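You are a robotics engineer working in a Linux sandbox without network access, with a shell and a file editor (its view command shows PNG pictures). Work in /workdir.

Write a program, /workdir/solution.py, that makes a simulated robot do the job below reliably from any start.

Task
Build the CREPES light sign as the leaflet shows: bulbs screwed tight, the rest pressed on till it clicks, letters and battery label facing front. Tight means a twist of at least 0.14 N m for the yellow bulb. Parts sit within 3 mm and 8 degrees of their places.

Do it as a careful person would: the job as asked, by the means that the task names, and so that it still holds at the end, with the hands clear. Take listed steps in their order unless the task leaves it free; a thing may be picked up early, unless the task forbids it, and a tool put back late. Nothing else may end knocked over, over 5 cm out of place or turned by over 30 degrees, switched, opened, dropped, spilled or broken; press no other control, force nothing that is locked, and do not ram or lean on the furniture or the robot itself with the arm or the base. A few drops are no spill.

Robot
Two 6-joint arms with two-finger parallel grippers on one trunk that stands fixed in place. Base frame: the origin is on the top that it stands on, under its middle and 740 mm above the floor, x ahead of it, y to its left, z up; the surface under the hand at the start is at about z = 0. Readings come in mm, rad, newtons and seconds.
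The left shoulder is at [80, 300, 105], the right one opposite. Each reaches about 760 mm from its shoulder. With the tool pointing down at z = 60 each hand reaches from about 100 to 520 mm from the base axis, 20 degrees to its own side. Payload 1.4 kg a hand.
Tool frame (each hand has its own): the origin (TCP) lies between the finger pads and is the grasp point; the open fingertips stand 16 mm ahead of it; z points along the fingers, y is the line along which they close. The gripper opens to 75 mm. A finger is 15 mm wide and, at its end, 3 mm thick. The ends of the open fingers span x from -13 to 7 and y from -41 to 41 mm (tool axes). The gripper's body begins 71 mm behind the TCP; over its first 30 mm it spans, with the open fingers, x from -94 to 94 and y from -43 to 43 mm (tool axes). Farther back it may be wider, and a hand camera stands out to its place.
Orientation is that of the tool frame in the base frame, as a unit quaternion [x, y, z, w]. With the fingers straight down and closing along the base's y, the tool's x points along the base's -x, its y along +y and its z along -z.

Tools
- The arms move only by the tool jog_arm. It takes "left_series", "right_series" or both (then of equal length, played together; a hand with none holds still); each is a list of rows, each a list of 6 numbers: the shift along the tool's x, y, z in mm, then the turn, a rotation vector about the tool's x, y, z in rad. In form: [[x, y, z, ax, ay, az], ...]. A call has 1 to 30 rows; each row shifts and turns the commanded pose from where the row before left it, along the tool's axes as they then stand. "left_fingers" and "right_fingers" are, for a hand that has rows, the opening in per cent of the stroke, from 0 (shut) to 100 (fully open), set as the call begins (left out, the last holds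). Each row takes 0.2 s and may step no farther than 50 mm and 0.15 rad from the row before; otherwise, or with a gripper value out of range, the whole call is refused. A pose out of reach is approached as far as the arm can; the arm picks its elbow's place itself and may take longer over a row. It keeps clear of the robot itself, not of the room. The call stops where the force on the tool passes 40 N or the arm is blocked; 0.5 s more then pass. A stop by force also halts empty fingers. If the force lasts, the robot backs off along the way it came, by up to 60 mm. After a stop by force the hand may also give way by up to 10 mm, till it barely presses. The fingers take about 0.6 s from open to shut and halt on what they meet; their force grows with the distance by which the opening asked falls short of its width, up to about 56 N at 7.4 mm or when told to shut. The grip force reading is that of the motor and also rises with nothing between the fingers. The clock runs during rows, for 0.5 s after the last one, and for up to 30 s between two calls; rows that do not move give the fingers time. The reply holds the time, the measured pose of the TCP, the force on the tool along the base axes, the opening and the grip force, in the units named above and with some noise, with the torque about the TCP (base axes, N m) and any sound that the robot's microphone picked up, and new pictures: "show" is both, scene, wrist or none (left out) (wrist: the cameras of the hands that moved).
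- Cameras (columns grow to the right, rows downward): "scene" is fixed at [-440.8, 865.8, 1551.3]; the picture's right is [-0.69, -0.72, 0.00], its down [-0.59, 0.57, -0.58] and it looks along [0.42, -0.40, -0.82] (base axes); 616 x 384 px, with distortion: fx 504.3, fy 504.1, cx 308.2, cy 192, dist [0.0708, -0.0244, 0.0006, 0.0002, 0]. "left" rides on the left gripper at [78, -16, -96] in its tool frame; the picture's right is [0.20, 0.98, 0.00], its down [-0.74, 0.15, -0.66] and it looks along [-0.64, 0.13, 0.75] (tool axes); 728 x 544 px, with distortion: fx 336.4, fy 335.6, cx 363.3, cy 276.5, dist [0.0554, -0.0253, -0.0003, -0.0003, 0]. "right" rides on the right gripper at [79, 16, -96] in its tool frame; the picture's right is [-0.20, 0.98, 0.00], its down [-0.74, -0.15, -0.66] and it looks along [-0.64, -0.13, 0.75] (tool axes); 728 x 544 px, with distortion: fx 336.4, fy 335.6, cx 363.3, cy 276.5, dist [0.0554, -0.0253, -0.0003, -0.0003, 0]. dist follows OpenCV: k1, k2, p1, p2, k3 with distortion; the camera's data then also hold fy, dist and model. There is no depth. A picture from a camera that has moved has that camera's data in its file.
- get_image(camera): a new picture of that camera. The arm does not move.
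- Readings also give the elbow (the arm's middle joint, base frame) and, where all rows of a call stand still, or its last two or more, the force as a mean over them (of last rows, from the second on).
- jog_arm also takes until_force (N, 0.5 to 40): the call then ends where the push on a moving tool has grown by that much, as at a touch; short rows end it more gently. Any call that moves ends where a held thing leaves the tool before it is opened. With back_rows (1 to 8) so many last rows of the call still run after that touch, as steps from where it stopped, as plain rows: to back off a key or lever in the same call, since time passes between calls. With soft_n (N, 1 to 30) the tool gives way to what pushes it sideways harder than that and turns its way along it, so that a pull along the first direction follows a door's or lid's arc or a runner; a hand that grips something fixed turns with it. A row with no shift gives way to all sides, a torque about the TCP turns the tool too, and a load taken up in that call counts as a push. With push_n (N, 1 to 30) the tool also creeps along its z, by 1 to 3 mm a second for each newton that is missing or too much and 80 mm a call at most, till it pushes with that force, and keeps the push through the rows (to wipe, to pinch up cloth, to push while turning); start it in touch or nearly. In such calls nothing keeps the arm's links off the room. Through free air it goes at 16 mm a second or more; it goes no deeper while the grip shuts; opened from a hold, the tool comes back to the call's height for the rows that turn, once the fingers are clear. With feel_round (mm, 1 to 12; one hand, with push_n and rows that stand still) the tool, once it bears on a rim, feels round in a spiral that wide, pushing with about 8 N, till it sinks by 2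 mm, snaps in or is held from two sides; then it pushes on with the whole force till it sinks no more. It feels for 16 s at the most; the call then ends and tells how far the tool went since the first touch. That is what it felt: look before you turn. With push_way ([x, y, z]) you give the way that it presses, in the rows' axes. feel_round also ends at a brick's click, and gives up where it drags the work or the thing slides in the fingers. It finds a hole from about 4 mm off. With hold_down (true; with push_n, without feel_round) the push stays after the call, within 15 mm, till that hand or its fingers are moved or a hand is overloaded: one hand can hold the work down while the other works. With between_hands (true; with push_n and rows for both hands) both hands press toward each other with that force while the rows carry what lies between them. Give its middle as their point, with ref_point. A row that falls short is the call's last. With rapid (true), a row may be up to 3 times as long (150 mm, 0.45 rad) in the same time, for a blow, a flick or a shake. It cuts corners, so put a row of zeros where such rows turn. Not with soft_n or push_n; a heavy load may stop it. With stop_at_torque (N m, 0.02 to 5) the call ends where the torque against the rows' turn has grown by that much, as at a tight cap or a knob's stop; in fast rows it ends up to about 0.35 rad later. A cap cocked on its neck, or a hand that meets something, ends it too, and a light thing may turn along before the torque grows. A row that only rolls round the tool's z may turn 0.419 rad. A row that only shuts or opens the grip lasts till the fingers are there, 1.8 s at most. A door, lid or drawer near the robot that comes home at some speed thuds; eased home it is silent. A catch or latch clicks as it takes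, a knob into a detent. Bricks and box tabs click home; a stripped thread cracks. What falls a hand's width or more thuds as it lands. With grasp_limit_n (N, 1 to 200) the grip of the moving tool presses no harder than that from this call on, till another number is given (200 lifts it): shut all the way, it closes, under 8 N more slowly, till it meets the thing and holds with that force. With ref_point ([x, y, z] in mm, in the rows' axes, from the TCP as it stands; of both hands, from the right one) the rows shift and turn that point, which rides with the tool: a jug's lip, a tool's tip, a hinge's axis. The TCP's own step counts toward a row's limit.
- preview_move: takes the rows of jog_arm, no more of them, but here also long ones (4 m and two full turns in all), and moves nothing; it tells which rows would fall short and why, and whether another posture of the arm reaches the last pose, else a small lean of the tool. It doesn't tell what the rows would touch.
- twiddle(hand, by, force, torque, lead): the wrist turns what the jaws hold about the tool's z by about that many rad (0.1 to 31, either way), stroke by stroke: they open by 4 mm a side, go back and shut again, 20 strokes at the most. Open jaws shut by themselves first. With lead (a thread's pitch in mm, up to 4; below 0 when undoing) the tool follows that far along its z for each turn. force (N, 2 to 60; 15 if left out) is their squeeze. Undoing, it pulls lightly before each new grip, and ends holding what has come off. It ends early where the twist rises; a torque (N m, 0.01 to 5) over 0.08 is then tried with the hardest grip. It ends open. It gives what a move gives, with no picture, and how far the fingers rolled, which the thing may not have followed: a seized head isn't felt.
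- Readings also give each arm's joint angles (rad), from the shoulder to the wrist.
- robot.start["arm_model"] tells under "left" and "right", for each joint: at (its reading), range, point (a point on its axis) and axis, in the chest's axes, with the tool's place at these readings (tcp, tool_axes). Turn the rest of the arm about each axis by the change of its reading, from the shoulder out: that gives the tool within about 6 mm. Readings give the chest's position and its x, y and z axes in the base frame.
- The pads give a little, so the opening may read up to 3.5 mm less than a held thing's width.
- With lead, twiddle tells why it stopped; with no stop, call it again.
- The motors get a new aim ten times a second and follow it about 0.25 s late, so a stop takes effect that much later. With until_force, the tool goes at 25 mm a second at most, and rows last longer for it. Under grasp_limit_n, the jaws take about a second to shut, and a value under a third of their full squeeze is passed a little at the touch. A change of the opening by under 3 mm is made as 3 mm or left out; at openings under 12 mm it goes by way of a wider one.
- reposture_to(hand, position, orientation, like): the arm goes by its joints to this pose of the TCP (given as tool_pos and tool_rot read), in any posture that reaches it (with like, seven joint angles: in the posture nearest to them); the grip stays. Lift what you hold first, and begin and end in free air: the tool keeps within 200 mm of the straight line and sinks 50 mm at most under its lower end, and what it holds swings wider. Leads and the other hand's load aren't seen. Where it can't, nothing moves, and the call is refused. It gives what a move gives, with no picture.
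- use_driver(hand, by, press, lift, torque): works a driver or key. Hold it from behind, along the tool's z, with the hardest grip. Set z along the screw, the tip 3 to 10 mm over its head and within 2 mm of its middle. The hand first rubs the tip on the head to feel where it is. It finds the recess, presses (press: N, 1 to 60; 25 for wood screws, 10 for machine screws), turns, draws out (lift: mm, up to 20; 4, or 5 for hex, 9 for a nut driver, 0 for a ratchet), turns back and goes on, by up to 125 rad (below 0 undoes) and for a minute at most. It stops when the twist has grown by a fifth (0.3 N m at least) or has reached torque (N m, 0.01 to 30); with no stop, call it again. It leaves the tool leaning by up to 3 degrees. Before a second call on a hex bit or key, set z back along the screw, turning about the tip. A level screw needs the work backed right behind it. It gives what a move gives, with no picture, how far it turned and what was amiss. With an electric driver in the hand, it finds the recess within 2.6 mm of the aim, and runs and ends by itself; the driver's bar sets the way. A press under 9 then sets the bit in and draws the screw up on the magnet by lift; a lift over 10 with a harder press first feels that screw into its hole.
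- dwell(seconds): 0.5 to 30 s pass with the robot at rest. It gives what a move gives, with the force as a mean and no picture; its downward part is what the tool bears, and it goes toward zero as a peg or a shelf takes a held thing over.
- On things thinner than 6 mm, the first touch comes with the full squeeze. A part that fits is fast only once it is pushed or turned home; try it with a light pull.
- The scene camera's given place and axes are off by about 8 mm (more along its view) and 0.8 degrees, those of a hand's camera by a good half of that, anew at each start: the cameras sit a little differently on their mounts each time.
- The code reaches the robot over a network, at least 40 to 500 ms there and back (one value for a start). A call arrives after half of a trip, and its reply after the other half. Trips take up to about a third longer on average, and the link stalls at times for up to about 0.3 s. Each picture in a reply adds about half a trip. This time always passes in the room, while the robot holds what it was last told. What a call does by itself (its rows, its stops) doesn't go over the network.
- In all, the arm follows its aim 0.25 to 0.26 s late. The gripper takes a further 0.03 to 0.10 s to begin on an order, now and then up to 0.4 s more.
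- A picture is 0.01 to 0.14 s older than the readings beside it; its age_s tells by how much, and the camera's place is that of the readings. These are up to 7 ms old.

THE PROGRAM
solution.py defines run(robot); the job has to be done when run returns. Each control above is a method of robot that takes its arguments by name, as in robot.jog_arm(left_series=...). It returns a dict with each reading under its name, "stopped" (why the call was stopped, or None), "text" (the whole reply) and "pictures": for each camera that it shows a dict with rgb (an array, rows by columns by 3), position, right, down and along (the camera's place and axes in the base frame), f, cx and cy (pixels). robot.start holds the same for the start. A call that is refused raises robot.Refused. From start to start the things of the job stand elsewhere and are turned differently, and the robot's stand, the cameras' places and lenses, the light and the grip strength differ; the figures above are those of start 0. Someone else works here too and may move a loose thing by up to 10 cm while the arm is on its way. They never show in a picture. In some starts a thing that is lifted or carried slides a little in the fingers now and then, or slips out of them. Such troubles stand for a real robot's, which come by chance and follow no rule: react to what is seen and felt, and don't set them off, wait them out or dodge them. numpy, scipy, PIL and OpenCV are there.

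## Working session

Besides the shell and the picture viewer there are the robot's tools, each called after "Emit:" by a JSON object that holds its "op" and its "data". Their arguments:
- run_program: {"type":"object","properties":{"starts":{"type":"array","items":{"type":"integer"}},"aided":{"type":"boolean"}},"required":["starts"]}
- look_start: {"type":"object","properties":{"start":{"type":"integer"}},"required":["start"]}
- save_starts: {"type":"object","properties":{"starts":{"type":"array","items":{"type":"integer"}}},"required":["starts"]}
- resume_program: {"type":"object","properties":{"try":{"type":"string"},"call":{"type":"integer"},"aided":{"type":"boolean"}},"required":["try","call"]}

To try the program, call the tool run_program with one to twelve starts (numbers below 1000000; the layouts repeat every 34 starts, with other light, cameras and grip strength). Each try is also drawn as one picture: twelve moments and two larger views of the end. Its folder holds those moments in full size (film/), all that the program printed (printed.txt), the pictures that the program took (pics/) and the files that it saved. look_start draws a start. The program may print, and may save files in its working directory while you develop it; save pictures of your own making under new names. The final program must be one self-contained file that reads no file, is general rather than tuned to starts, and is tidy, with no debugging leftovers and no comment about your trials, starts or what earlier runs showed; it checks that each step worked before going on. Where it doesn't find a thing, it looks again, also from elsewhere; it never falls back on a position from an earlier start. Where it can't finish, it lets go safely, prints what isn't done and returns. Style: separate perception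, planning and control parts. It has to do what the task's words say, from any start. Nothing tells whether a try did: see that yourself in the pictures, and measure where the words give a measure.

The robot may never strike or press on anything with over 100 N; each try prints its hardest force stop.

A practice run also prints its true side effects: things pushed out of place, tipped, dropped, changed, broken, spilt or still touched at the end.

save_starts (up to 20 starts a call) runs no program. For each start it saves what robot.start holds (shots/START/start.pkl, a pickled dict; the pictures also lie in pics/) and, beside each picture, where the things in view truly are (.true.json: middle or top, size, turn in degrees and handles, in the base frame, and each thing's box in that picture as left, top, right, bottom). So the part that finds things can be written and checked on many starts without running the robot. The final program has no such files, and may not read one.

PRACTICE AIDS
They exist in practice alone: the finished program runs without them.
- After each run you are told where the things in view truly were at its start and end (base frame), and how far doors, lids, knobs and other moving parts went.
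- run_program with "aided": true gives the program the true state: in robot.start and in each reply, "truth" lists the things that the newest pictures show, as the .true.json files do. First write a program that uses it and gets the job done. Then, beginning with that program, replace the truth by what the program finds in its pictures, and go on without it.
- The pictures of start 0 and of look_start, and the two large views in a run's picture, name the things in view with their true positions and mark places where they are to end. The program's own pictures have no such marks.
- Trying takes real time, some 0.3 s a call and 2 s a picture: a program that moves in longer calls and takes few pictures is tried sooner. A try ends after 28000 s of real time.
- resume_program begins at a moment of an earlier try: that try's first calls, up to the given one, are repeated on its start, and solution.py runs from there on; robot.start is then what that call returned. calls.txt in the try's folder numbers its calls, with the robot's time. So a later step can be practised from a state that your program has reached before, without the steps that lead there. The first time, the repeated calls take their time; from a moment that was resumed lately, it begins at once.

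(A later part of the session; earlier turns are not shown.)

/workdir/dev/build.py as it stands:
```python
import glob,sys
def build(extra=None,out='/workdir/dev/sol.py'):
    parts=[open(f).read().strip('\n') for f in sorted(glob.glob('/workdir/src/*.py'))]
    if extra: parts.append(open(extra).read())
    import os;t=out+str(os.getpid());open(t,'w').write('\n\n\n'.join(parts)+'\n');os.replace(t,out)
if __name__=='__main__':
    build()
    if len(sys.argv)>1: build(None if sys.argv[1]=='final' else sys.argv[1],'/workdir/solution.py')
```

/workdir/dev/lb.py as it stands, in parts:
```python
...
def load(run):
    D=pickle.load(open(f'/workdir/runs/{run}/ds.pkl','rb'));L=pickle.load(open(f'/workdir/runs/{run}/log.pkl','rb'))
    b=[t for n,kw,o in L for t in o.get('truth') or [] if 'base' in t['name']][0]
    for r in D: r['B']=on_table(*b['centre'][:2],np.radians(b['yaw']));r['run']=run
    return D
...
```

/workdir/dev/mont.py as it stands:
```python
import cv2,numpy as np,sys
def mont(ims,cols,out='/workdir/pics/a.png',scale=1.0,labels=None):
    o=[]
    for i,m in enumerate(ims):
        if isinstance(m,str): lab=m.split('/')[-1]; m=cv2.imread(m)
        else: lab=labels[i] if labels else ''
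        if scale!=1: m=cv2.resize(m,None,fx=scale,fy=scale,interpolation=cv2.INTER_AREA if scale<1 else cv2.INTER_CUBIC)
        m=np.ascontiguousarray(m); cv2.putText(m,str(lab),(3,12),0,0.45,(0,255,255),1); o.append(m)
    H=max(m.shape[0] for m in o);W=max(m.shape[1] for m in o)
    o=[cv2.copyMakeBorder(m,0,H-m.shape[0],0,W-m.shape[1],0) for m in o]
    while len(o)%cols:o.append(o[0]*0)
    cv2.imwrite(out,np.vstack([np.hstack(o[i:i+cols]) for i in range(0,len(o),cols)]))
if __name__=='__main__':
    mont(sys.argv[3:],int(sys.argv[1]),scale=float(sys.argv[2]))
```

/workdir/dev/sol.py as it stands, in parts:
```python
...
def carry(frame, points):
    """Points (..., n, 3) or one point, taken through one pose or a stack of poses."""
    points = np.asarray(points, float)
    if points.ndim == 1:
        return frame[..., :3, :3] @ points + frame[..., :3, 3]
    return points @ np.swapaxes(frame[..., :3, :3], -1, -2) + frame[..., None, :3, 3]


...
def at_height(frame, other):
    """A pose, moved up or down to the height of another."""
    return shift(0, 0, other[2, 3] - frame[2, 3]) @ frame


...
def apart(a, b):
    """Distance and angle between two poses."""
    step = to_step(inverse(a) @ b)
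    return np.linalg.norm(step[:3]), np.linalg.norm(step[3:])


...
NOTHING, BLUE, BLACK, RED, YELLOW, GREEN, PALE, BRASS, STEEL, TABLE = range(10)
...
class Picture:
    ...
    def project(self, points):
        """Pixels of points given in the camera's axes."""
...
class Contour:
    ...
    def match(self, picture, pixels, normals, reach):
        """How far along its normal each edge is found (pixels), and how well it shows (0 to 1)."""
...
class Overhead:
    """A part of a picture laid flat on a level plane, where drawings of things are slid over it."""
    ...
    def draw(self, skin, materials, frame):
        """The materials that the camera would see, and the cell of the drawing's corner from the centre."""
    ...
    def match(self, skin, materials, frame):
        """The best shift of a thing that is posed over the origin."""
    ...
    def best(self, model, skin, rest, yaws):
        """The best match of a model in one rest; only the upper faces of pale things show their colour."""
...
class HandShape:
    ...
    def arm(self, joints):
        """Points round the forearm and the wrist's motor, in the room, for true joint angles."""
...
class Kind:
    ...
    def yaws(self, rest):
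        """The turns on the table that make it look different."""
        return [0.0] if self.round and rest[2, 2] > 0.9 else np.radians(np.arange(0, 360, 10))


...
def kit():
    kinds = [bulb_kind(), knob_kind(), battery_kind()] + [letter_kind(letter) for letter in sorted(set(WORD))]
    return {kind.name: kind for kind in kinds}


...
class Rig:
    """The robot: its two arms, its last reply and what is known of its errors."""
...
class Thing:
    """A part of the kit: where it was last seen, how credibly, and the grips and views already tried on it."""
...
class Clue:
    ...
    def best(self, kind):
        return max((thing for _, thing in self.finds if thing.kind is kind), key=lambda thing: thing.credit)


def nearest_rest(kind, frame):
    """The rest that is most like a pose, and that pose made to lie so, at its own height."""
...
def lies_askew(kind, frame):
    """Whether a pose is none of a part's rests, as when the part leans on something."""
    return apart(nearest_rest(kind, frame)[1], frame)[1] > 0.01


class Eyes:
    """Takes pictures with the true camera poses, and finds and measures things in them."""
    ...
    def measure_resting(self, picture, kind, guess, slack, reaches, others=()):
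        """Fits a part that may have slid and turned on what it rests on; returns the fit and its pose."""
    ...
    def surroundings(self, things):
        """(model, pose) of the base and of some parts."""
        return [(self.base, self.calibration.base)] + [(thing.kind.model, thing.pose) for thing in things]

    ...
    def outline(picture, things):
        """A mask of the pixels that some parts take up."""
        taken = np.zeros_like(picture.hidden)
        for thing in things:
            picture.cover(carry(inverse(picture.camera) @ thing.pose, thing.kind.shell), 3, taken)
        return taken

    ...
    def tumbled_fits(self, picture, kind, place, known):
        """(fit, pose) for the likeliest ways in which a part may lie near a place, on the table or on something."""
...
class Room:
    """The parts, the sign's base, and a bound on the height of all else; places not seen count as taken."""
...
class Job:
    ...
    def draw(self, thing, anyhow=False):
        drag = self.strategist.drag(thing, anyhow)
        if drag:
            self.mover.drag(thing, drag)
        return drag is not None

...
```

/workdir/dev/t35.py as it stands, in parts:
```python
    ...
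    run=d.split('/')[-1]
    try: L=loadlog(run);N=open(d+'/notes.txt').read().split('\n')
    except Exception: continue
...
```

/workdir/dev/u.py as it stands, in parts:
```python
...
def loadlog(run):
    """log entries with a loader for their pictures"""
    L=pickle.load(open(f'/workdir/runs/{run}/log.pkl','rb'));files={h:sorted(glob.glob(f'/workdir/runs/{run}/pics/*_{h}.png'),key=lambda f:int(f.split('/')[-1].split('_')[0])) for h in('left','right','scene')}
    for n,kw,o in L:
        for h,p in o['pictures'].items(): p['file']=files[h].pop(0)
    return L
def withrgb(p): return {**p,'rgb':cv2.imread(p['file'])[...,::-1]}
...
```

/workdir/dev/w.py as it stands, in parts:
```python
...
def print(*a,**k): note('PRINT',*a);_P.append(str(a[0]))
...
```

```bash
cd /workdir; cat dev/t32.py; cat dev/w.py; ls dev
```

```text
from u import *
def world(run,stop):
    S=pickle.load(open(f'/workdir/dev/st_{run}_{stop}.pkl','rb'));L=loadlog(run)
    class R:
        start={**L[0][2]};Refused=Exception
    rig=Rig(R);K=kit();eyes=Eyes(rig,K);room=Room(rig.calibration,eyes.base)
    rig.calibration.values,rig.calibration.spread=S['values'],S['spread'];rig.calibration.sightings=[None]
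    for h,a in rig.arms.items(): a.mount=S['mounts'][h]
    room.things=[Thing(K[n],p,seat=s or None) for n,p,s in S['things']];room.ceiling,room.fixtures,room.accounted=S['ceiling'],S['fixtures'],S['accounted']
    def pic(i):
        o=L[i][2];rig.reply={**o,'pictures':{h:withrgb(p) for h,p in o['pictures'].items()}};return eyes.picture(rig.arms[list(o['pictures'])[0]])
    return L,rig,eyes,room,pic
if __name__=='__main__':
  L,rig,eyes,room,pic=world('016_start36',348);kind=eyes.kinds['R'];ims=[]
  for i in (349,350,357):
    p=pic(i);taken=np.zeros_like(p.hidden)
    for t in room.things: p.cover(carry(inverse(p.camera)@t.pose,t.kind.shell),3,taken)
    others=[(eyes.base,rig.calibration.base)]+[(t.kind.model,t.pose) for t in room.things if norm(t.middle-[295,180,30])<130]
    for px in patches((p.looks[RED]>128)&(p.hidden==0)&(taken==0)):
        c,area=laid_flat(p,px,20.)
        if norm(c[:2]-[295,180])>80: continue
        ov=Overhead(p,RED,taken,c,95+area/200,2.5);t0=time.time()
        ms=[ov.best(kind.model,kind.skin,shift(0,0,f)@r,kind.yaws(r)) for f in (0,30,62) for r in kind.tumbles];ms.sort(key=lambda m:-m.gain)
        print(i,c,area,time.time()-t0)
        R=[ov.best(kind.model,kind.skin,r,kind.yaws(r)) for r in kind.rests];R.sort(key=lambda m:-m.gain)
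        for m in R[:2]:
            f,fr=eyes.measure_resting(p,kind,m.pose,4.,[6,4,3,2],others);print('  rest %.0f %.2f %.2f sup %.2f/%d'%(m.gain,m.agreement,m.shown,f.support,f.count),carry(fr,kind.model.middle))
        out=[]
        for m in ms[:14]:
            f=eyes.measure(p,kind.model,m.pose,spread_of(8,12,kind.model.middle),[12,9,6,4,3,2],others);fr=p.camera@f.seen_from;out.append((f.support,f))
            print('  %.0f %.2f %.2f sup %.2f/%d'%(m.gain,m.agreement,m.shown,f.support,f.count),carry(fr,kind.model.middle),'tilt %.0f'%np.degrees(np.arccos(fr[2,2])),'low %.0f'%carry(fr,kind.shell)[:,2].min())
        print(time.time()-t0)
        f=max(out,key=lambda o:o[0])[1];q=p.project(carry(f.seen_from,kind.model.middle));ims.append(draw(p,[(kind.model,f.seen_from)],2,crop=(q[0]-110,max(q[1]-110,0),q[0]+110,max(q[1]-110,0)+220)))
  mont(ims,3)
import sys,time,traceback,pickle,re,os,builtins
np.set_printoptions(precision=1,suppress=True,linewidth=200)
_D=np.array([1,1,1,57.3,57.3,57.3]);_N=[];_S={'i':0,'t':0}
def note(*a): _N.append('%d %.0fs '%(_S['i'],_S['t'])+' '.join('%.2f'%x if isinstance(x,float) else str(x) for x in a))
_P=[];CAP=2300;MOSTP=24;_ST=[]
class Cap(BaseException): pass
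def print(*a,**k): note('PRINT',*a);_P.append(str(a[0]))
class Rec:
    def __init__(s,robot): s.r=robot;s.start=robot.start;s.Refused=robot.Refused;s.log=[('start',{},s.slim(robot.start))]
    def slim(s,o): return {**o,'pictures':{h:{k:v for k,v in p.items() if k!='rgb'} for h,p in (o.get('pictures') or {}).items()}}
    def __getattr__(s,name):
        def f(**kw):
            if _S['t']>CAP or len(_P)>MOSTP: raise Cap
            o=getattr(s.r,name)(**kw);s.log.append((name,kw,s.slim(o)));_S.update(i=len(s.log)-1,t=o.get('time',0))
            extra=[l for l in o['text'].split('\n') if not re.match(r'(time|left_|right_|chest|\w+ joints allow|stops so far|truth)',l)]
            if extra: note('  REPLY',' | '.join(extra)[:260])
            return o
        return f
def hook(cls,name,after,before=None):
    old=getattr(cls,name)
    def new(self,*a,**k):
        b=before(self,*a,**k) if before else None
        r=old(self,*a,**k)
        try: after(self,r,b,*a,**k)
        except Exception as x: note('hook',name,repr(x))
        return r
    setattr(cls,name,new)
def tru(rig,name,p):
    w={'bulb':'yellow'}.get(name,name if len(name)>1 else 'letter '+name.lower());T=[t for t in rig.reply.get('truth',[]) if w in t['name']]
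    if not T: return ''
    t=min(T,key=lambda t:norm(np.array(t['centre'])-p));return 'TRUE %s yaw %s tilt %s'%(t['centre'],t['yaw'],t['tilt'])
hook(Scout,'look',lambda s,r,b,w,*a:note('look',w.distance,*[(p.arm.hand,p.camera[:3,3].round().tolist()) for p in r]))
hook(Eyes,'search_base',lambda s,f,b,p,*a:f and note('  base',p.arm.hand,f.support,f.count))
hook(Scout,'_study',lambda s,r,b,*a,**k:note('things',*['%s(%d,%d)%.1f%s'%(t.kind.name[:3],*t.middle[:2],t.credit,'' if nearest_rest(t.kind,t.pose)[0] is t.kind.rests[0] else '*') for t in s.room.things if t not in b]),lambda s,*a,**k:list(s.room.things))
hook(Strategist,'to_seat',lambda s,r,b,th,seat:note('PLAN',seat.name,r[0].middle.round(),*['%s/%d>%s%s'%(c.hand[0],57.3*np.arccos(-c.grip.tool[2,2].clip(-1,1)),c.target[:3,3].round(),'u' if c.target[2,2]>.9 else 'l') for c in r[1]],'cpu %.1f'%(time.process_time()-b)),lambda *a:time.process_time())
hook(Strategist,'aside',lambda s,c,b,t,p:note('ASIDE',t.kind.name,t.middle.round(),c and '%s>%s'%(c.hand[0],c.target[:3,3].round())))
hook(Strategist,'drag',lambda s,d,b,t,*a:note('DRAG',t.kind.name,t.middle.round(),*a,d and '%s %s %d'%(d.hand,d.pull.round(),57.3*np.arccos(-d.tool[2,2])),'cpu %.1f'%(time.process_time()-b)),lambda *a:time.process_time())
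hook(Eyes,'find_nearby',lambda s,r,b,p,k,g,*a:note('  sight',k.name,r[0].support,r[0].count,to_step(inverse(g)@p.camera@r[0].seen_from)*_D))
hook(Eyes,'find_held',lambda s,r,b,p,k,g,*a:note('  held','SLID' if r[1] else '',to_step(r[0]@inverse(g))*_D,'gap',p.gap,len(_S['fits']),*['%.2f/%d'%(f.support,f.count) for F in [_S.pop('fits')] for f in (F[0],max(F[-4:],key=lambda f:f.support))]))
hook(Eyes,'measure_held',lambda s,r,b,*a:_S.setdefault('fits',[]).append(r))
hook(Eyes,'read_label',lambda s,r,b,p,f:note('  label',None if r is None else (r[2,2].round(),(r[:3,1]@f[:3,1]).round())))
hook(Mover,'take',lambda s,r,b,t,tr:note('  took',s.hold.arm.gap,to_step(s.hold.in_tool@tr.grip.tool)*_D,'F',s.hold.arm.value('wrist_force')))
hook(Mover,'put_down',lambda s,r,b,t:note('  put'))
hook(Mover,'drag',lambda s,r,b,t,d:note('  dragged to',t.middle.round()))
hook(Rig,'shot',lambda s,r,b,h,w=False:w and note('  WAIT','%.2f/%d'%(_S['m'].support,_S['m'].count)))
def _loc(s,r,b,p,seat):
    h=s.mover.hold;r=r[1]
    e=to_step(inverse(r@pose(turn(2,heading(inverse(r)@h.pose)*h.thing.kind.round)))@h.pose)*_D if h else ''
    note('  seat',e,'%.2f/%d'%(_S['m'].support,_S['m'].count),'moved',(inverse(b)@r)[:3,3],tru(s.rig,h.thing.kind.name,r[:3,3]) if h else '')
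hook(Eyes,'measure',lambda s,r,*a,**k:_S.update(m=r));hook(Eyes,'measure_base',lambda s,r,*a,**k:_S.update(m=r));hook(Fitter,'locate',_loc,lambda s,p,seat:s.rig.calibration.base@seat.frame)
hook(Fitter,'align',lambda s,r,*a:_S.update(goal=r,mover=s.mover))
hook(Calibration,'release_base',lambda *a:note('BASE RELEASED'))
def _err(): h=_S['mover'].hold;return to_step(inverse(_S['goal'])@h.pose)*_D,h.arm.value('wrist_force')
hook(Descent,'sink',lambda s,r,b,t:note('  sink',*_err()))
hook(Descent,'bear',lambda s,r,b,t,p,f:note('  bear',f,*_err()))
hook(Screwer,'inspect',lambda s,r,b,a,t:note('  bulb left',r[1],'%.2f/%d'%(_S['m'].support,_S['m'].count),tru(s.rig,'bulb',t.middle)))
hook(Screwer,'turn',lambda s,r,b,a,st,p,sq,tw,**k:note('  turn',sq,len(st),'%.0f deg'%(57.3*r[0]),r[1],_S.get('tq')))
def _jog(s,r,b,ends,gap=None,look=False,**o):
    if 'stop_at_torque' in o: _S['tq']='tq %s F %s gf %s'%(s.value('torque'),s.value('wrist_force'),s.value('finger_force'))
    elif norm(s.value('wrist_force'))>14 and not sys._getframe(2).f_code.co_name=='bear': note('  FORCE',s.value('wrist_force'),sys._getframe(2).f_code.co_name)
hook(Arm,'jog',_jog);hook(Arm,'resume',lambda *a:note('  RESUME'))
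def _state(s):
    c=s.rig.calibration;return dict(i=_S['i'],values=c.values.copy(),spread=c.spread.copy(),mounts={h:a.mount for h,a in s.rig.arms.items()},things=[(t.kind.name,t.pose,t.seat is not None) for t in s.room.things],fallen=[k.name for k in s.room.fallen],ceiling=s.room.ceiling.copy(),fixtures=s.room.fixtures.copy(),accounted=s.room.accounted.copy())
hook(Scout,'look',lambda s,r,*a:s.room.fallen and _ST.append(_state(s)))
def _lie(k,f): return '%s %s tilt %.0f low %.0f%s'%(k.name,carry(f,k.model.middle).round(),57.3*np.arccos(f[2,2].clip(-1,1)),carry(f,k.shell)[:,2].min(),' ASKEW'*bool(lies_askew(k,f)))
hook(Eyes,'find_fallen',lambda s,r,b,p,t,k:note('  FALLEN',_lie(t.kind,r[0]),r[1],'was',_lie(t.kind,t.pose),tru(s.rig,t.kind.name,t.middle)))
hook(Eyes,'_identify_fallen',lambda s,r,b,p,k,c,n:note('  tumbled?',c.round(),r and _lie(k,r.pose)))
hook(Job,'fill',lambda s,r,b,seat:note('DONE' if seat not in s.open_seats() else 'FAILED',seat.name))
_run=run
def run(robot):
    robot=Rec(robot);t0=time.time();note(os.getcwd())
    try:
        if 'variant' in globals(): variant(robot)
        _run(robot)
    except Cap: note('CAP');_P.append('CAP')
    except Exception: note(traceback.format_exc());builtins.print(traceback.format_exc()[-500:])
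    finally:
        note('real',time.time()-t0,'cpu',time.process_time());builtins.print(_N[-1],len(_P),'prints, last:',_P[-1:])
        if type(robot.r).__name__!="Replay": pickle.dump(robot.log,open('log.pkl','wb'));pickle.dump(_ST,open('states.pkl','wb'));open('notes.txt','w').write('\n'.join(_N)+'\n')
__pycache__
a.py
b1.py
b2.py
ba0.py
build.py
bulbs.pkl
c1.py
c2.py
close_009_start0.pkl
close_009_start1.pkl
close_009_start13.pkl
close_009_start22.pkl
close_009_start3.pkl
close_009_start5.pkl
crops.py
dry.py
ds.py
e1.py
e2.py
e3.py
e4.py
ed.py
ex.py
finger.pkl
fits13.pkl
g1.py
g2.py
k1.py
k2.py
k3.py
k4.py
k5.py
kin.py
lay.py
lb.py
letters.pkl
lh.py
mk.sh
mont.py
moved.py
nt.sh
obs13.pkl
p1.py
play.py
q.py
q2.py
q3.py
q4.py
rec.py
rp.py
s1.py
s2.py
s3.py
s4.py
seat.py
sh.py
sh2.py
shape.py
sol.py
st.py
st_016_start36_348.pkl
t1.py
t10.py
t11.py
t12.py
t13.py
t14.py
t15.py
t16.py
t17.py
t18.py
t19.py
t2.py
t20.py
t21.py
t22.py
t23.py
t24.py
t25.py
t26.py
t27.py
t28.py
t29.py
t3.py
t30.py
t31.py
t32.py
t33.py
t34.py
t35.py
t4.py
t5.py
t6.py
t7.py
t8.py
t9.py
tr2.py
trace.py
u.py
v1.py
v_drop.py
w.py
x1.py
x2.py
x3.py
z1.py
```

```bash
cd /workdir; grep -H "FALLEN battery\|tumbled?.*battery" runs/017_*/notes.txt | sed 's/runs\/017_start//; s/\/notes.txt//' | cut -c1-220; cat dev/u.py | head -60
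```

```text
71:255 836s   tumbled? [ 658. -260.   24.] battery [ 640. -228.   23.] tilt 82 low -0 ASKEW
71:255 836s   tumbled? [ 707. -304.   24.] battery [ 645. -248.   52.] tilt 82 low 27 ASKEW
71:255 836s   tumbled? [ 680. -574.   24.] battery [ 688. -554.   36.] tilt 89 low 15 ASKEW
71:258 875s   FALLEN battery [ 636. -231.   15.] tilt 90 low 1 0.48 was battery [ 640. -228.   23.] tilt 82 low -0 ASKEW TRUE [133.0, 120.0, 20.0] yaw 100.0 tilt 90
71:261 916s   FALLEN battery [ 715. -587.   50.] tilt 105 low 28 ASKEW 0.45 was battery [ 688. -554.   36.] tilt 89 low 15 ASKEW TRUE [133.0, 120.0, 20.0] yaw 100.0 tilt 90
71:264 957s   FALLEN battery [ 608. -231.   55.] tilt 94 low 33 ASKEW 0.49 was battery [ 645. -248.   52.] tilt 82 low 27 ASKEW TRUE [133.0, 120.0, 20.0] yaw 100.0 tilt 90
71:268 1002s   FALLEN battery [144. 116.  21.] tilt 90 low 1 0.90 was battery [144. 117.  21.] tilt 90 low 1 TRUE [133.0, 120.0, 20.0] yaw 100.0 tilt 90
73:235 740s   FALLEN battery [ 356. -277.   15.] tilt 90 low 1 0.82 was battery [ 357. -275.   15.] tilt 90 low 1 TRUE [353.0, -276.0, 14.0] yaw -82.0 tilt 90
75:246 793s   tumbled? [167.  14.  24.] battery [184.  27.  61.] tilt 86 low 35 ASKEW
75:249 834s   FALLEN battery [183.  26.  61.] tilt 94 low 38 ASKEW 0.92 was battery [184.  27.  61.] tilt 86 low 35 ASKEW TRUE [184.0, 28.0, 61.0] yaw -164.0 tilt 86
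77:260 774s   FALLEN battery [271. -16.   5.] tilt 88 low -11 ASKEW 0.96 was battery [273. -20.  15.] tilt 90 low 1 TRUE [272.0, -22.0, 14.0] yaw -173.0 tilt 90
77:312 1056s   FALLEN battery [279. -57.  20.] tilt 79 low -1 ASKEW 0.75 was battery [279. -61.  15.] tilt 90 low 1 TRUE [282.0, -65.0, 14.0] yaw -172.0 tilt 90
79:249 744s   tumbled? [617.  -3.  24.] battery [609.  -5.  30.] tilt 100 low 1 ASKEW
79:252 783s   FALLEN battery [628. -32.  27.] tilt 107 low -2 ASKEW 0.61 was battery [609.  -5.  30.] tilt 100 low 1 ASKEW TRUE [583.0, 47.0, 39.0] yaw 173.0 tilt 129
81:288 933s   tumbled? [ 801. -476.   24.] battery [ 795. -492.   14.] tilt 84 low -3 ASKEW
81:290 968s   FALLEN battery [ 262. -184.   10.] tilt 93 low -6 ASKEW 0.80 was battery [ 260. -184.   15.] tilt 90 low 1 TRUE [266.0, -173.0, 14.0] yaw 29.0 tilt 90
81:332 1192s   FALLEN battery [219.  42.  15.] tilt 90 low 1 0.90 was battery [218.  42.  15.] tilt 90 low 1 TRUE [221.0, 48.0, 14.0] yaw -36.0 tilt 90
81:340 1280s   FALLEN battery [199. -48.   9.] tilt 90 low -5 1.00 was battery [197. -48.  15.] tilt 90 low 1 TRUE [203.0, -41.0, 14.0] yaw -35.0 tilt 90
85:237 728s   tumbled? [615.  68.  24.] battery [615.  48.  30.] tilt 64 low 1 ASKEW
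85:241 773s   FALLEN battery [614.  18.  21.] tilt 90 low 1 0.49 was battery [615.  48.  30.] tilt 64 low 1 ASKEW TRUE [271.0, 138.0, 14.0] yaw -51.0 tilt 90
85:244 812s   FALLEN battery [260. 144.   6.] tilt 89 low -9 ASKEW 0.96 was battery [266. 145.  15.] tilt 90 low 1 TRUE [271.0, 138.0, 14.0] yaw -51.0 tilt 90
87:259 817s   tumbled? [184.  -2.  24.] battery [188.  -5.  27.] tilt 93 low 5 ASKEW
87:262 854s   FALLEN battery [192. -24.  51.] tilt 86 low 28 ASKEW 0.95 was battery [188.  -5.  27.] tilt 93 low 5 ASKEW TRUE [191.0, -27.0, 59.0] yaw 165.0 tilt 83
89:242 724s   tumbled? [377.  45.  24.] battery [344.  43.  50.] tilt 89 low 30 ASKEW
89:242 724s   tumbled? [633. -52.  24.] battery [532. -44.  74.] tilt 75 low 45 ASKEW
89:245 765s   FALLEN battery [343.  44.  49.] tilt 90 low 29 0.87 was battery [344.  43.  50.] tilt 89 low 30 ASKEW TRUE [339.0, 51.0, 50.0] yaw 12.0 tilt 90
91:244 751s   tumbled? [478. -19.  24.] battery [473. -39.  69.] tilt 88 low 48 ASKEW
91:247 788s   FALLEN battery [468. -40.  69.] tilt 93 low 47 ASKEW 0.96 was battery [473. -39.  69.] tilt 88 low 48 ASKEW TRUE [464.0, -47.0, 70.0] yaw 19.0 tilt 88
import sys,pickle,json,time,glob; sys.path.insert(0,'/workdir/dev')
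import build; build.build()
from sol import *
from mont import mont
np.set_printoptions(precision=2,suppress=True,linewidth=170)
def loadpic(path):
    j=json.load(open(path[:-4]+'.json')); j['rgb']=cv2.imread(path)[...,::-1]; return j
def q6(r,h): q=r[h+'_joint angles']; return np.array(q[:2]+q[3:])
def tool(r,h): return pose(Rotation.from_quat(r[h+'_tool_rot']).as_matrix(),r[h+'_tool_pos'])
def shots(log):
    L=pickle.load(open(log,'rb'));last=None
    for n,kw,o in L:
        if 'left_tool_pos' in o: last=o
        for h,p in (o.get('pictures') or {}).items(): yield h,p,last
def draw(pic,items,zoom=1,gamma=0.75,crop=None):
    im=np.uint8(255*(np.clip(pic.rgb[...,::-1],0,255)/255.)**gamma)
    im[pic.hidden>0]=im[pic.hidden>0]*0.8+[0,0,30]
    im=cv2.resize(im,None,fx=zoom,fy=zoom,interpolation=cv2.INTER_CUBIC)
    for k,(m,T) in enumerate(items):
        c=Contour(m,T,pic)
        if not len(c.points): continue
        _,px,n=c.in_picture(T,pic); off,st=c.match(pic,px,n,1.5)
        for p,o,s in zip((px+.5)*zoom-.5,off,st):
            cv2.circle(im,(int(round(p[0])),int(round(p[1]))),0 if zoom<2 else 1,(0,255,0) if s>0.15 and abs(o)<1.5 else (255,0,255),-1)
    if crop is not None: im=im[max(0,int(crop[1]*zoom)):int(crop[3]*zoom),max(0,int(crop[0]*zoom)):int(crop[2]*zoom)]
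    return im
def deg(s): s=np.array(s,float).copy(); s[...,3:]*=57.296; return s
def loadlog(run):
    """log entries with a loader for their pictures"""
    L=pickle.load(open(f'/workdir/runs/{run}/log.pkl','rb'));files={h:sorted(glob.glob(f'/workdir/runs/{run}/pics/*_{h}.png'),key=lambda f:int(f.split('/')[-1].split('_')[0])) for h in('left','right','scene')}
    for n,kw,o in L:
        for h,p in o['pictures'].items(): p['file']=files[h].pop(0)
    return L
def withrgb(p): return {**p,'rgb':cv2.imread(p['file'])[...,::-1]}
def truemap(L,G=np.eye(4)):
    H=np.zeros(MAP_SHAPE,np.int16)
    for t in L:
        if any(w in t['name'] for w in('leaflet','jar','sugar','bulb block')):
            c=t['centre'];T=G@on_table(c[0],c[1],np.radians(t['yaw']));g=np.mgrid[-.5:.5:300j,-.5:.5:150j].reshape(2,-1).T;z=np.ones(len(g))
            if 'jar' in t['name']: z=1.*(np.hypot(*g.T)<.5)
            if 'leaflet' in t['name']: z=np.clip((g[:,1]+.5)*1.8,0.02,1)
            stamp_points(H,carry(T,np.c_[g,z]*t['size']))
    return H
def mapim(room,H=None,spots=True):
    h=room.heights();im=cv2.applyColorMap(np.uint8(np.clip(h,0,300)*.85),cv2.COLORMAP_TURBO);im[h==0]=255;im[h>=900]=90
    im[(h==0)&(room.unexplained()>0)]=215
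    if H is not None: im[cv2.morphologyEx(np.uint8(H>1),cv2.MORPH_GRADIENT,disc(1))>0]=(255,0,255)
    if spots:
        for p,d in room.free_spots(None): r,c=map_cells(p);cv2.circle(im,(int(c),int(r)),3,(0,160,0),-1)
    return np.ascontiguousarray(im[::-1,::-1][30:430,20:620])
```

```bash
cd /workdir; cat src/55*.py | sed -n 1,180p; cat src/42*.py
```

```text
# ----------------------------------------------------------------------------------------------
# Planning: the hand's shape, and how each kind of part can rest and be gripped
# ----------------------------------------------------------------------------------------------

SPINS = pose(turn(2, np.arange(24) * np.pi / 12))


def lattice(corners, counts):
    """Points that fill a quadrilateral (4 corners) or the faces of a hexahedron (two rings of 4)."""
    corners = np.asarray(corners, float).reshape(-1, 4, 3)
    u, v, w = (axis.ravel()[:, None] for axis in np.meshgrid(*(np.linspace(0, 1, n) for n in counts), indexing="ij"))
    rings = [(1 - v) * ((1 - u) * ring[0] + u * ring[1]) + v * ((1 - u) * ring[3] + u * ring[2]) for ring in corners]
    outside = np.any(np.hstack([u, v, w]) % 1 == 0, 1)
    return ((1 - w) * rings[0] + w * rings[-1])[outside]


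def block_corners(x0, x1, y0, y1, z0, z1):
    return np.array([[(x, y, z) for x, y in rectangle(x0, x1, y0, y1)] for z in (z0, z1)], float)


class HandShape:
    """Points on a gripper, its camera and its arm."""

    CAMERA_PROFILE = [(70, -103), (87, -88), (101, -105), (84, -121)]
    AROUND = 42.0 * unit([(1, 0, 0), (0, 1, 0), (-1, 0, 0), (0, -1, 0), (0, 0, -1), *product((-1, 1), (-1, 1), [-1.2])])

    def __init__(self, hand):
        self.hand = hand
        fingers = []
        for side in (-1, 1):
            rings = finger_rings(FINGER + [FINGER_ROOT], side)
            fingers.append(np.vstack([lattice(rings[k:k + 2], counts)
                                      for k, counts in enumerate([(2, 3, 5), (2, 4, 4), (2, 4, 2)])]))
        camera = [[(x, -16 * SIDE[hand] + dy, z) for x, z in self.CAMERA_PROFILE] for dy in (-14, 14)]
        drum = [(-44 + 36 * np.cos(a), 36 * np.sin(a), z) for a in np.arange(8) * np.pi / 4 for z in (-125, -160, -195)]
        body = np.vstack([lattice(block_corners(-96, 14, -43, 43, -101, -69), (9, 6, 2)), lattice(camera, (2, 2, 2)),
                          [(40, -8 * SIDE[hand], -100)], drum])
        self.points = np.vstack(fingers + [body])
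        self.spread = np.concatenate([np.full(len(fingers[0]), -0.5), np.full(len(fingers[1]), 0.5), np.zeros(len(body))])
        self.points, keep = np.unique(np.round(np.c_[self.points, self.spread], 1), axis=0, return_index=True)
        self.points, self.spread = self.points[:, :3], self.spread[keep]
        self.margins = 0.03 * np.linalg.norm(self.points, axis=1)

    def opened(self, gap):
        return self.points + np.multiply.outer(np.multiply.outer(gap, self.spread), [0.0, 1.0, 0.0])

    def arm(self, joints):
        """Points round the forearm and the wrist's motor, in the room, for true joint angles."""
        _, places, axes = arm_chain(self.hand, joints)
        elbow, knuckle, wrist = places[..., 2:3, :], places[..., 3:4, :], places[..., 4:5, :]
        middles = np.concatenate([knuckle + np.array([[0.0], [0.25], [0.5], [0.8]]) * (elbow - knuckle),
                                  wrist + 64.0 * SIDE[self.hand] * axes[..., 4:5, :]], -2)
        return (middles[..., None, :] + self.AROUND).reshape(middles.shape[:-2] + (5 * len(self.AROUND), 3))


@dataclass
class Grip:
    """A tool pose in a part's own frame; firm grips may press the part home."""
    tool: np.ndarray
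    width: float
    cost: float
    firm: bool


def grips_round(skin, closing, point, lead, leans, cost=0.0, firm_within=-1.0):
    """Grips closing along x (0) or y (1) with a point that far ahead of the TCP, leaning from straight down."""
    grips = []
    for lean, flip in product(np.radians(leans), (0.0, np.pi)):
        rotation = turn(closing, lean) @ turn(2, np.pi / 2 * (1 - closing) + flip) @ turn(1, np.pi)
        tool = pose(rotation, point) @ shift(0, 0, -lead)
        x, y, z = carry(inverse(tool), skin).T
        back = np.interp(-z, [-section[0] for section in FINGER], [section[2] for section in FINGER])
        between, pads = (z < 16) & (x < 8) & (x > back - 1), (z < 15) & (z > -22) & (np.abs(x) < 6.5)
        if pads.sum() < 10 or z.min() < -58:
            continue
        low, high = y[pads].min(), y[pads].max()
        if y[between].min() > low - 1.1 and y[between].max() < high + 1.1:
            firm = abs(lean) <= np.radians(firm_within)
            grips.append(Grip(tool @ shift(0, (low + high) / 2, 0), high - low + 1, cost, firm))
    return grips


def resting(model, rotation):
    """The pose of a model so turned that it touches the table, with its middle over the origin."""
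    middle = rotation @ model.middle
    return pose(rotation, [-middle[0], -middle[1], -(model.points @ rotation[2] - model.radius[:, 0]).min()])


@dataclass(eq=False)
class Kind:
    """A kind of part. It may be left in its first few rests; a round one looks alike after any spin about z."""
    name: str
    model: Model
    colour: int
    rests: list
    layovers: int
    grips: list
    squeeze: float
    least_area: float
    round: bool = False
    skin: np.ndarray = field(init=False)
    rough_skin: np.ndarray = field(init=False)
    shell: np.ndarray = field(init=False)
    tools: np.ndarray = field(init=False)
    widths: np.ndarray = field(init=False)

    def __post_init__(self):
        self.rests = [resting(self.model, rotation) for rotation in self.rests]
        self.skin, self.rough_skin, self.shell = self.model.skin(2), self.model.skin(4), self.model.skin(9)
        self.tools, self.widths = np.array([grip.tool for grip in self.grips]), np.array([grip.width for grip in self.grips])

    @property
    def least_support(self):
        """The share of its edges that a picture must show; pale parts are easily mimicked by glare."""
        return 0.55 if self.colour == PALE else 0.4

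    @cached_property
    def tumbles(self):
        """Poses on the table with every side up in turn, as a fallen part may have when it leans on something."""
        heights, angles = np.linspace(-0.99, 0.99, 110), 2.39996 * np.arange(110)
        ups = np.c_[np.sqrt(1 - heights ** 2)[:, None] * np.c_[np.cos(angles), np.sin(angles)], heights]
        return [resting(self.model, swing(up, UP)) for up in ups]

    def alike(self, frame):
        """The poses that can not be told from one."""
        return frame @ SPINS if self.round else frame[None]

    def yaws(self, rest):
        """The turns on the table that make it look different."""
        return [0.0] if self.round and rest[2, 2] > 0.9 else np.radians(np.arange(0, 360, 10))


QUARTER = np.pi / 2
STAND_UP_LEANS = np.array([-130, -120, -110, -100, -90, -80, -70, -65, -60, -55, -50, -42])


def letter_kind(letter):
    model = letter_model(letter)
    skin, lying = model.skin(1), QUARTER + np.arctan2(5, 70)
    height = {"C": 72, "E": 78, "P": 67, "R": 67, "S": 72}[letter]
    grips = grips_round(skin, 0, (0, 0, height), 10, np.concatenate([STAND_UP_LEANS, -STAND_UP_LEANS]), 0.1, 66)
    grips += grips_round(skin, 0, (0, 0, height), 4, [-32, -24, -16, -8, 8, 16, 24, 32], 0.45, 45)
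    grips += grips_round(skin, 0, (0, 0, 8.5), 7, np.outer([-1, 1], np.arange(60, 141, 10)).ravel(), 0.1)
    grips += grips_round(skin, 1, (0, 0, 81), -6, np.arange(-49, 50, 7), 0.0, 66)
    grips += grips_round(skin, 1, (0, 0, 75), 0, [-110, -90, -70, -60, 60, 70, 90, 110], 0.2)
    rests = [turn(0, lying), np.eye(3), turn(0, -lying), turn(1, -QUARTER), turn(1, QUARTER)]
    return Kind(letter, model, RED, rests, 2, grips, 45.0, 700.0)


def battery_kind():
    model = battery_model()
    skin, grips = model.skin(1), []
    for height, upright in ((64, 0), (11, 180)):
        grips += grips_round(skin, 0, (0, 0, height), 6, upright + np.concatenate([STAND_UP_LEANS, -STAND_UP_LEANS]), 0.1, 66)
        for closing in (0, 1):
            grips += grips_round(skin, closing, (0, 0, height), 0, upright + np.arange(-40, 41, 8), 0.0, 45)
        grips += grips_round(skin, 1, (0, 0, height), 0, upright + np.array([-110, -90, -70, -60, 60, 70, 90, 110]), 0.2)
    grips += grips_round(skin, 0, (0, 0, 37.5), 6, np.outer([-1, 1], np.arange(50, 131, 10)).ravel(), 0.1)
    rests = [turn(0, QUARTER), np.eye(3), turn(0, -QUARTER), turn(0, np.pi), turn(1, QUARTER), turn(1, -QUARTER)]
    return Kind("battery", model, PALE, rests, 3, grips, 45.0, 800.0)


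def knob_kind():
    model = knob_model()
    grips = grips_round(model.skin(1), 1, (0, 0, 12), 8, np.arange(-48, 49, 8), 0.0, 66)
    grips += grips_round(model.skin(1), 1, (0, 0, 10.5), 8, np.outer([-1, 1], np.arange(56, 181, 12)).ravel(), 0.2)
    return Kind("knob", model, PALE, [np.eye(3), turn(1, QUARTER)], 1, grips, 40.0, 250.0, True)


def bulb_kind():
    model = bulb_model()
    grips = grips_round(model.skin(1), 1, (0, 0, GLOBE_CENTRE), 3, np.arange(-64, 65, 8), 0.0, 90)
    kind = Kind("bulb", model, YELLOW, [np.eye(3), turn(1, QUARTER - 0.16)], 0, grips, 20.0, 600.0, True)
    kind.rests[0] = shift(0, 0, BLOCK_FLOOR)
    return kind


def kit():
    kinds = [bulb_kind(), knob_kind(), battery_kind()] + [letter_kind(letter) for letter in sorted(set(WORD))]
    return {kind.name: kind for kind in kinds}
# ----------------------------------------------------------------------------------------------
# Perception: searching a picture for things
# ----------------------------------------------------------------------------------------------


def patches(mask, neck=1):
    """The pixels of each patch of a mask that is more than a speck; patches part where they are thinner than a neck."""
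    _, labels, stats, _ = cv2.connectedComponentsWithStats(cv2.morphologyEx(np.uint8(mask), cv2.MORPH_OPEN, disc(neck)))
    return [np.argwhere(labels == label)[:, ::-1] for label in 1 + np.flatnonzero(stats[1:, cv2.CC_STAT_AREA] >= 40)]


def laid_flat(picture, pixels, height):
    """The middle and the area (mm2) of some pixels, as thrown on a level plane."""
    eye, some = picture.camera[:3, 3], pixels[::1 + len(pixels) // 400]
    rays = picture.rays(some) @ picture.camera[:3, :3].T
    depths = (height - eye[2]) / np.minimum(rays[:, 2], -1e-3)
    areas = depths ** 3 / (picture.focal.prod() * (eye[2] - height))
    return np.average(eye + rays * depths[:, None], 0, areas), areas.mean() * len(pixels)


@dataclass
class Match:
    """A pose and the area (mm2) that speaks for it; that as a share of the thing; how much of its place shows."""
    pose: np.ndarray
    gain: float
    agreement: float
    shown: float


class Overhead:
    """A part of a picture laid flat on a level plane, where drawings of things are slid over it."""

    def __init__(self, picture, colour, taken, centre, half, cell):
        self.eye, self.colour, self.centre, self.cell = picture.camera[:3, 3], colour, centre, cell
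        span = cell * np.arange(-int(half / cell), int(half / cell) + 1)
        pixels = picture.pixels_of(centre + np.stack(np.meshgrid(span, span, [0.0], indexing="ij"), -1)[:, :, 0])
        cells = np.clip(pixels, 0, picture.size - 1).astype(int)
        shown = picture.shows(pixels) & (taken[cells[..., 1], cells[..., 0]] == 0)
        self.layers = np.float32(np.stack([shown * picture.look_of(colour, pixels),
                                           shown * picture.look_of(BLACK, pixels), shown], -1))

    def draw(self, skin, materials, frame):
        """The materials that the camera would see, and the cell of the drawing's corner from the centre."""
        points = carry(frame, skin) - self.eye
        flat = self.eye[:2] + points[:, :2] * (self.centre[2] - self.eye[2]) / points[:, 2:] - self.centre[:2]
        cells = np.round(flat / self.cell).astype(int)
        corner = cells.min(0) - 3
        drawing = np.zeros(np.minimum(cells.max(0) - corner + 4, len(self.layers)), np.uint8)
        order = np.argsort(-np.sum(points ** 2, 1))
        drawing[tuple(np.minimum(cells - corner, np.array(drawing.shape) - 1)[order].T)] = materials[order]
        return drawing, corner

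    def match(self, skin, materials, frame):
        """The best shift of a thing that is posed over the origin."""
        frame = shift(*self.centre[:2], 0) @ frame
        drawing, corner = self.draw(skin, materials, frame)
        own, dark, body = np.float32(drawing == self.colour), np.float32(drawing == BLACK), np.uint8(drawing > 0)
        ring = cv2.dilate(body, disc(3)) - cv2.dilate(body, disc(1))
        gains = cv2.matchTemplate(self.layers, np.dstack([2 * own - dark - ring, 2 * dark, -own - dark]), cv2.TM_CCORR)
        row, col = np.unravel_index(gains.argmax(), gains.shape)
        shown = self.layers[row:row + len(own), col:col + own.shape[1], 2]
        place = cv2.fillConvexPoly(ring, cv2.convexHull(cv2.findNonZero(body)), 1) > 0
        moved = (np.array([row, col]) - len(self.layers) // 2 - corner) * self.cell
        return Match(shift(*moved, 0) @ frame, gains[row, col] * self.cell ** 2,
                     gains[row, col] / max(np.sum(shown * (own + dark)), 1.0), shown[place].mean())

    def best(self, model, skin, rest, yaws):
        """The best match of a model in one rest; only the upper faces of pale things show their colour."""
        materials = model.material_at(skin)
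        if self.colour == PALE:
            points = carry(rest, skin)
            inner = model.material_at(carry(inverse(rest), points + 2.5 * unit(points * [1, 1, 0]))) != NOTHING
            materials = np.where(inner & (points[:, 2] > points[:, 2].max() - 2.5), PALE, STEEL)
        return max((self.match(skin, materials, on_table(0, 0, yaw) @ rest) for yaw in yaws), key=lambda match: match.gain)
```

```bash
cd /workdir; cat > dev/t36.py <<'E'
from u import *
import re
def world2(run,i):
    ST=pickle.load(open(f'/workdir/runs/{run}/states.pkl','rb'));L=loadlog(run);S=[s for s in ST if s['i']<=i];idx=[s['i'] for s in S[-2:]];S=S[-1]
    class R:
        start={**L[0][2]};Refused=Exception
    rig=Rig(R);K=kit();eyes=Eyes(rig,K);room=Room(rig.calibration,eyes.base)
    rig.calibration.values,rig.calibration.spread=S['values'],S['spread'];rig.calibration.sightings=[None]
    for h,a in rig.arms.items(): a.mount=S['mounts'][h]
    room.things=[Thing(K[n],p,seat=s or None) for n,p,s in S['things']];room.ceiling,room.fixtures,room.accounted=S['ceiling'],S['fixtures'],S['accounted']
    def pic(i):
        o=L[i][2];rig.reply={**o,'pictures':{h:withrgb(p) for h,p in o['pictures'].items()}};return eyes.picture(rig.arms[list(o['pictures'])[0]])
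    return L,rig,eyes,room,pic,idx
def cases(pat):
    for f in sorted(glob.glob('/workdir/runs/017_*/notes.txt')):
        for l in open(f):
            m=re.match(r'(\d+) .*FALLEN (%s) .* was \w+ \[(.*?)\].*TRUE \[(.*?)\] yaw (\S+) tilt (\S+)'%pat,l)
            if m: yield f.split('/')[-2],int(m[1]),m[2],np.array(m[3].split(),float),np.array(eval(m[4])),float(m[6])
if __name__=='__main__':
  out=[]
  for n,(run,i,name,was,true,tilt) in enumerate(cases('battery')):
    if n%2!=int(sys.argv[1]): continue
    L,rig,eyes,room,pic,idx=world2(run,i);kind=eyes.kinds[name];pictures=[pic(j) for j in idx];known=room.things
    near=[o for o in known if norm(o.middle-was)<160];guesses=[]
    for picture in pictures:
        overhead=Overhead(picture,kind.colour,eyes.outline(picture,known),was,110.,2.5)
        guesses+=[overhead.best(kind.model,kind.skin,rest,kind.yaws(rest)).pose for rest in kind.rests]
        guesses+=[frame for _,frame in eyes.tumbled_fits(picture,kind,was,known)]
    options=[]
    for frame in guesses:
        fits=[]
        for picture in pictures+pictures[::-1]:
            fit,seen=eyes.measure_resting(picture,kind,frame,1.5 if fits else 4.0,[6,4,3,2],eyes.surroundings(near))
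            frame=seen if lies_askew(kind,frame) else at_height(seen,frame);fits.append(fit)
        fits=fits[2:]
        options.append((sum(f.merit for f in fits),[f.support for f in fits],frame,lies_askew(kind,frame)))
    options.sort(key=lambda o:-o[0]);print(run,i,idx,true,tilt)
    show=options[:3]+[o for o in options[3:] if not o[3]][:1]
    for m,s,fr,a in show: print('   %.0f'%m,np.array(s),carry(fr,kind.model.middle).round(),'off %.0f low %.0f'%(57.3*apart(nearest_rest(kind,fr)[1],fr)[1],carry(fr,kind.shell)[:,2].min()),'ASKEW'*bool(a),flush=True)
E
cd dev; (python3 t36.py 0 > /tmp/a0 2>&1 &) ; sleep 3; python3 t36.py 1 > /tmp/a1 2>&1; sleep 25; cat /tmp/a0 /tmp/a1
```

```text
017_start71 258 [257, 258] [133. 120.  20.] 90.0
   94 [0.65 0.44] [ 613. -237.   43.] off 10 low 25 ASKEW
   75 [0.57 0.43] [ 636. -231.   15.] off 0 low 1 
   74 [0.57 0.41] [ 636. -231.   15.] off 0 low 1 
   34 [0.34 0.32] [ 611. -238.   21.] off 0 low 1 
017_start71 264 [263, 264] [133. 120.  20.] 90.0
   114 [0.88 0.05] [ 608. -231.   55.] off 18 low 33 ASKEW
   105 [0.62 0.48] [ 606. -251.   84.] off 18 low 60 ASKEW
   67 [0.44 0.47] [ 633. -183.   21.] off 0 low 1 
   66 [0.44 0.46] [ 633. -184.   21.] off 0 low 1 
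017_start73 235 [234, 235] [ 353. -276.   14.] 90.0
   218 [0.79 0.87] [ 356. -277.   15.] off 0 low 1 
   218 [0.79 0.87] [ 356. -277.   15.] off 0 low 1 
   217 [0.79 0.86] [ 356. -277.   15.] off 0 low 1 
   217 [0.78 0.87] [ 356. -277.   15.] off 0 low 1 
017_start77 260 [258, 260] [272. -22.  14.] 90.0
   169 [0.94 0.99] [271. -16.   5.] off 6 low -11 ASKEW
   120 [0.75 0.83] [268. -15.  21.] off 9 low 1 ASKEW
   117 [0.76 0.7 ] [268. -15.  20.] off 9 low 2 ASKEW
   99 [0.85 0.56] [271. -17.  15.] off 0 low 1 
017_start79 252 [250, 252] [583.  47.  39.] 129.0
   118 [0.6  0.65] [616. -30.  45.] off 36 low 11 ASKEW
   93 [0.62 0.69] [592.  57.  33.] off 19 low 5 ASKEW
   91 [0.64 0.55] [628. -32.  21.] off 18 low -1 ASKEW
   89 [0.5  0.56] [623. -37.  32.] off 0 low 13 
017_start81 332 [330, 332] [221.  48.  14.] 90.0
   211 [0.96 0.85] [219.  42.  15.] off 0 low 1 
   211 [0.96 0.85] [219.  42.  15.] off 0 low 1 
   211 [0.96 0.85] [219.  42.  15.] off 0 low 1 
   211 [0.96 0.85] [219.  42.  15.] off 0 low 1 
017_start85 241 [239, 241] [271. 138.  14.] 90.0
   76 [0.54 0.43] [614.  18.  21.] off 0 low 1 
   76 [0.54 0.43] [614.  18.  21.] off 0 low 1 
   74 [0.51 0.45] [618.  17.  15.] off 0 low 1 
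   74 [0.51 0.45] [618.  17.  15.] off 0 low 1 
017_start87 262 [260, 262] [191. -27.  59.] 83.0
   253 [0.99 0.9 ] [192. -24.  51.] off 32 low 25 ASKEW
   253 [0.99 0.9 ] [192. -24.  51.] off 32 low 28 ASKEW
   253 [0.99 0.9 ] [192. -24.  51.] off 32 low 28 ASKEW
   45 [0.48 0.77] [202. -34.  21.] off 0 low 1 
017_start71 261 [259, 261] [133. 120.  20.] 90.0
   70 [0.4  0.49] [ 685. -555.   71.] off 20 low 46 ASKEW
   68 [0.41 0.46] [ 715. -587.   50.] off 14 low 28 ASKEW
   67 [0.49 0.36] [ 726. -594.   37.] off 18 low 11 ASKEW
   53 [0.49 0.24] [ 749. -610.   15.] off 0 low 1 
017_start71 268 [267, 268] [133. 120.  20.] 90.0
   222 [0.87 0.94] [144. 116.  21.] off 0 low 1 
   222 [0.87 0.94] [144. 116.  21.] off 0 low 1 
   222 [0.87 0.94] [144. 116.  21.] off 0 low 1 
   222 [0.87 0.94] [144. 116.  21.] off 0 low 1 
017_start75 249 [247, 249] [184.  28.  61.] 86.0
   253 [0.89 0.96] [183.  26.  61.] off 34 low 35 ASKEW
   253 [0.89 0.96] [183.  26.  61.] off 34 low 38 ASKEW
   253 [0.89 0.96] [183.  26.  61.] off 34 low 39 ASKEW
   34 [0.62 0.18] [182.   1.  38.] off 0 low 1 
017_start77 312 [310, 312] [282. -65.  14.] 90.0
   127 [0.66 0.88] [279. -57.  19.] off 12 low -1 ASKEW
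   118 [0.59 0.72] [281. -61.  25.] off 10 low 3 ASKEW
   112 [0.95 0.26] [282. -52.  47.] off 5 low 9 ASKEW
   78 [0.67 0.56] [284. -58.  15.] off 0 low 1 
017_start81 290 [289, 290] [ 266. -173.   14.] 90.0
   187 [0.76 0.85] [ 262. -184.   10.] off 4 low -5 ASKEW
   170 [0.86 0.74] [ 260. -185.    9.] off 5 low -6 ASKEW
   170 [0.86 0.74] [ 260. -186.   10.] off 6 low -7 ASKEW
   149 [0.8  0.68] [ 259. -185.   15.] off 0 low 1 
017_start81 340 [339, 340] [203. -41.  14.] 90.0
   198 [1. 1.] [199. -48.   9.] off 0 low -5 
   192 [1.   0.99] [199. -49.   8.] off 2 low -7 ASKEW
   170 [0.94 0.9 ] [200. -49.   8.] off 3 low -7 ASKEW
   158 [1.   0.99] [199. -48.  15.] off 0 low 1 
017_start85 244 [242, 244] [271. 138.  14.] 90.0
   180 [1.   0.93] [260. 144.   5.] off 2 low -9 ASKEW
   134 [0.98 0.89] [261. 144.  15.] off 0 low 1 
   134 [0.98 0.89] [261. 144.  15.] off 0 low 1 
   134 [0.98 0.89] [261. 144.  15.] off 0 low 1 
017_start89 245 [243, 245] [339.  51.  50.] 90.0
   175 [0.81 0.94] [343.  44.  49.] off 0 low 29 
   174 [0.8  0.94] [343.  44.  49.] off 0 low 30 
   165 [0.82 0.88] [343.  44.  49.] off 0 low 29 
   165 [0.82 0.88] [343.  44.  49.] off 0 low 29 
```

```bash
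cd /workdir; grep -n -A22 "^class Fit" src/40*.py; grep -n -A6 "def at_height" src/*.py; grep -h "FALLEN [A-Z] " runs/017_*/notes.txt | awk '{for(i=1;i<=NF;i++) if($i=="was") print $(i-1)}' | sort -n | tr '\n' ' '; cat > dev/t37.py <<'E'
from t36 import *
ims=[]
for run,i,true,yaw in (('017_start77',312,[282,-65,14],-172),('017_start77',260,[272,-22,14],-173),('017_start81',290,[266,-173,14],29)):
    L,rig,eyes,room,pic,idx=world2(run,i);kind=eyes.kinds['battery']
    for j in idx:
        p=pic(j);ov=Overhead(p,PALE,eyes.outline(p,room.things),np.array(true,float),110.,2.5)
        m=ov.best(kind.model,kind.skin,kind.rests[0],kind.yaws(kind.rests[0]));f,fr=eyes.measure_resting(p,kind,m.pose,4.,[6,4,3,2])
        print(run,j,p.arm.hand,p.camera[:3,3],'%.2f/%d/%d'%(f.support,f.count,f.shown),carry(fr,kind.model.middle))
        q=p.project(carry(f.seen_from,kind.model.middle));x,y=np.clip(q,90,[638,454]);ims.append(draw(p,[(kind.model,f.seen_from)],2,crop=(x-90,y-90,x+90,y+90)))
mont(ims,3)
E
cd dev; python3 t37.py
```

```text
189:class Fit:
190-    """A model's pose in the camera's axes, what the picture tells of it, and its edges: share met, met, in view."""
191-    seen_from: np.ndarray
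192-    information: np.ndarray
193-    support: float
194-    count: int
195-    shown: int
196-
197-    @property
198-    def merit(self):
199-        return self.support * self.count
200-
201-
202-def fit_model(model, picture, guess, spread, reaches, blockers=(), start=None):
203-    """Moves a model till its edges lie on those of the picture; spread is the guess's covariance."""
204-    current, firmness = guess if start is None else start, np.linalg.inv(spread)
205-    for reach in reaches:
206-        contour = Contour(model, current, picture, blockers)
207-        if len(contour.points) < 8:
208-            return Fit(current, np.zeros((6, 6)), 0.0, 0, 0)
209-        trust = np.where(contour.inner != contour.outer, 1.0, 0.4 if reach < 5 else 0.1)
210-        trust = np.where(contour.inner == PALE, 1.0, trust * np.where(contour.rim, 1.0, 0.5))
211-        for _ in range(2):
src/10_geometry.py:60:def at_height(frame, other):
src/10_geometry.py-61-    """A pose, moved up or down to the height of another."""
src/10_geometry.py-62-    return shift(0, 0, other[2, 3] - frame[2, 3]) @ frame
src/10_geometry.py-63-
src/10_geometry.py-64-
src/10_geometry.py-65-def heading(frame):
src/10_geometry.py-66-    return np.arctan2(frame[..., 1, 0], frame[..., 0, 0])
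0.29 0.34 0.63 0.64 0.64 0.64 0.65 0.66 0.66 0.68 0.69 0.70 0.70 0.71 0.71 0.71 0.71 0.73 0.73 0.74 0.74 0.74 0.74 0.74 0.74 0.75 0.75 0.75 0.76 0.76 0.76 0.76 0.76 0.76 0.76 0.76 0.76 0.76 0.76 0.77 0.77 0.77 0.78 0.78 0.78 0.78 0.78 0.79 0.79 0.79 0.79 0.79 0.80 0.80 0.80 0.80 0.80 0.80 0.81 0.81 0.81 0.81 0.82 0.82 0.82 0.82 0.83 0.83 0.83 0.83 0.83 0.84 0.84 0.84 0.84 0.86 0.86 0.87 0.89 0.89 0.92 0.94 017_start77 310 right [233.94 -38.71 294.45] 0.72/69/96 [282.06 -58.93  12.21]
017_start77 312 left [281.98 -61.54 304.29] 0.71/71/92 [282.94 -64.49  15.65]
017_start77 258 right [248.19 -54.32 283.91] 0.57/56/98 [270.89 -17.41  11.15]
017_start77 260 left [302.46  95.53 289.3 ] 0.49/64/130 [269.45 -20.58  13.29]
017_start81 289 right [ 302.   -152.48  301.85] 0.69/82/114 [ 259.08 -185.13   13.43]
017_start81 290 right [ 178.52 -209.46  285.85] 0.80/116/144 [ 262.34 -183.6    12.42]
```

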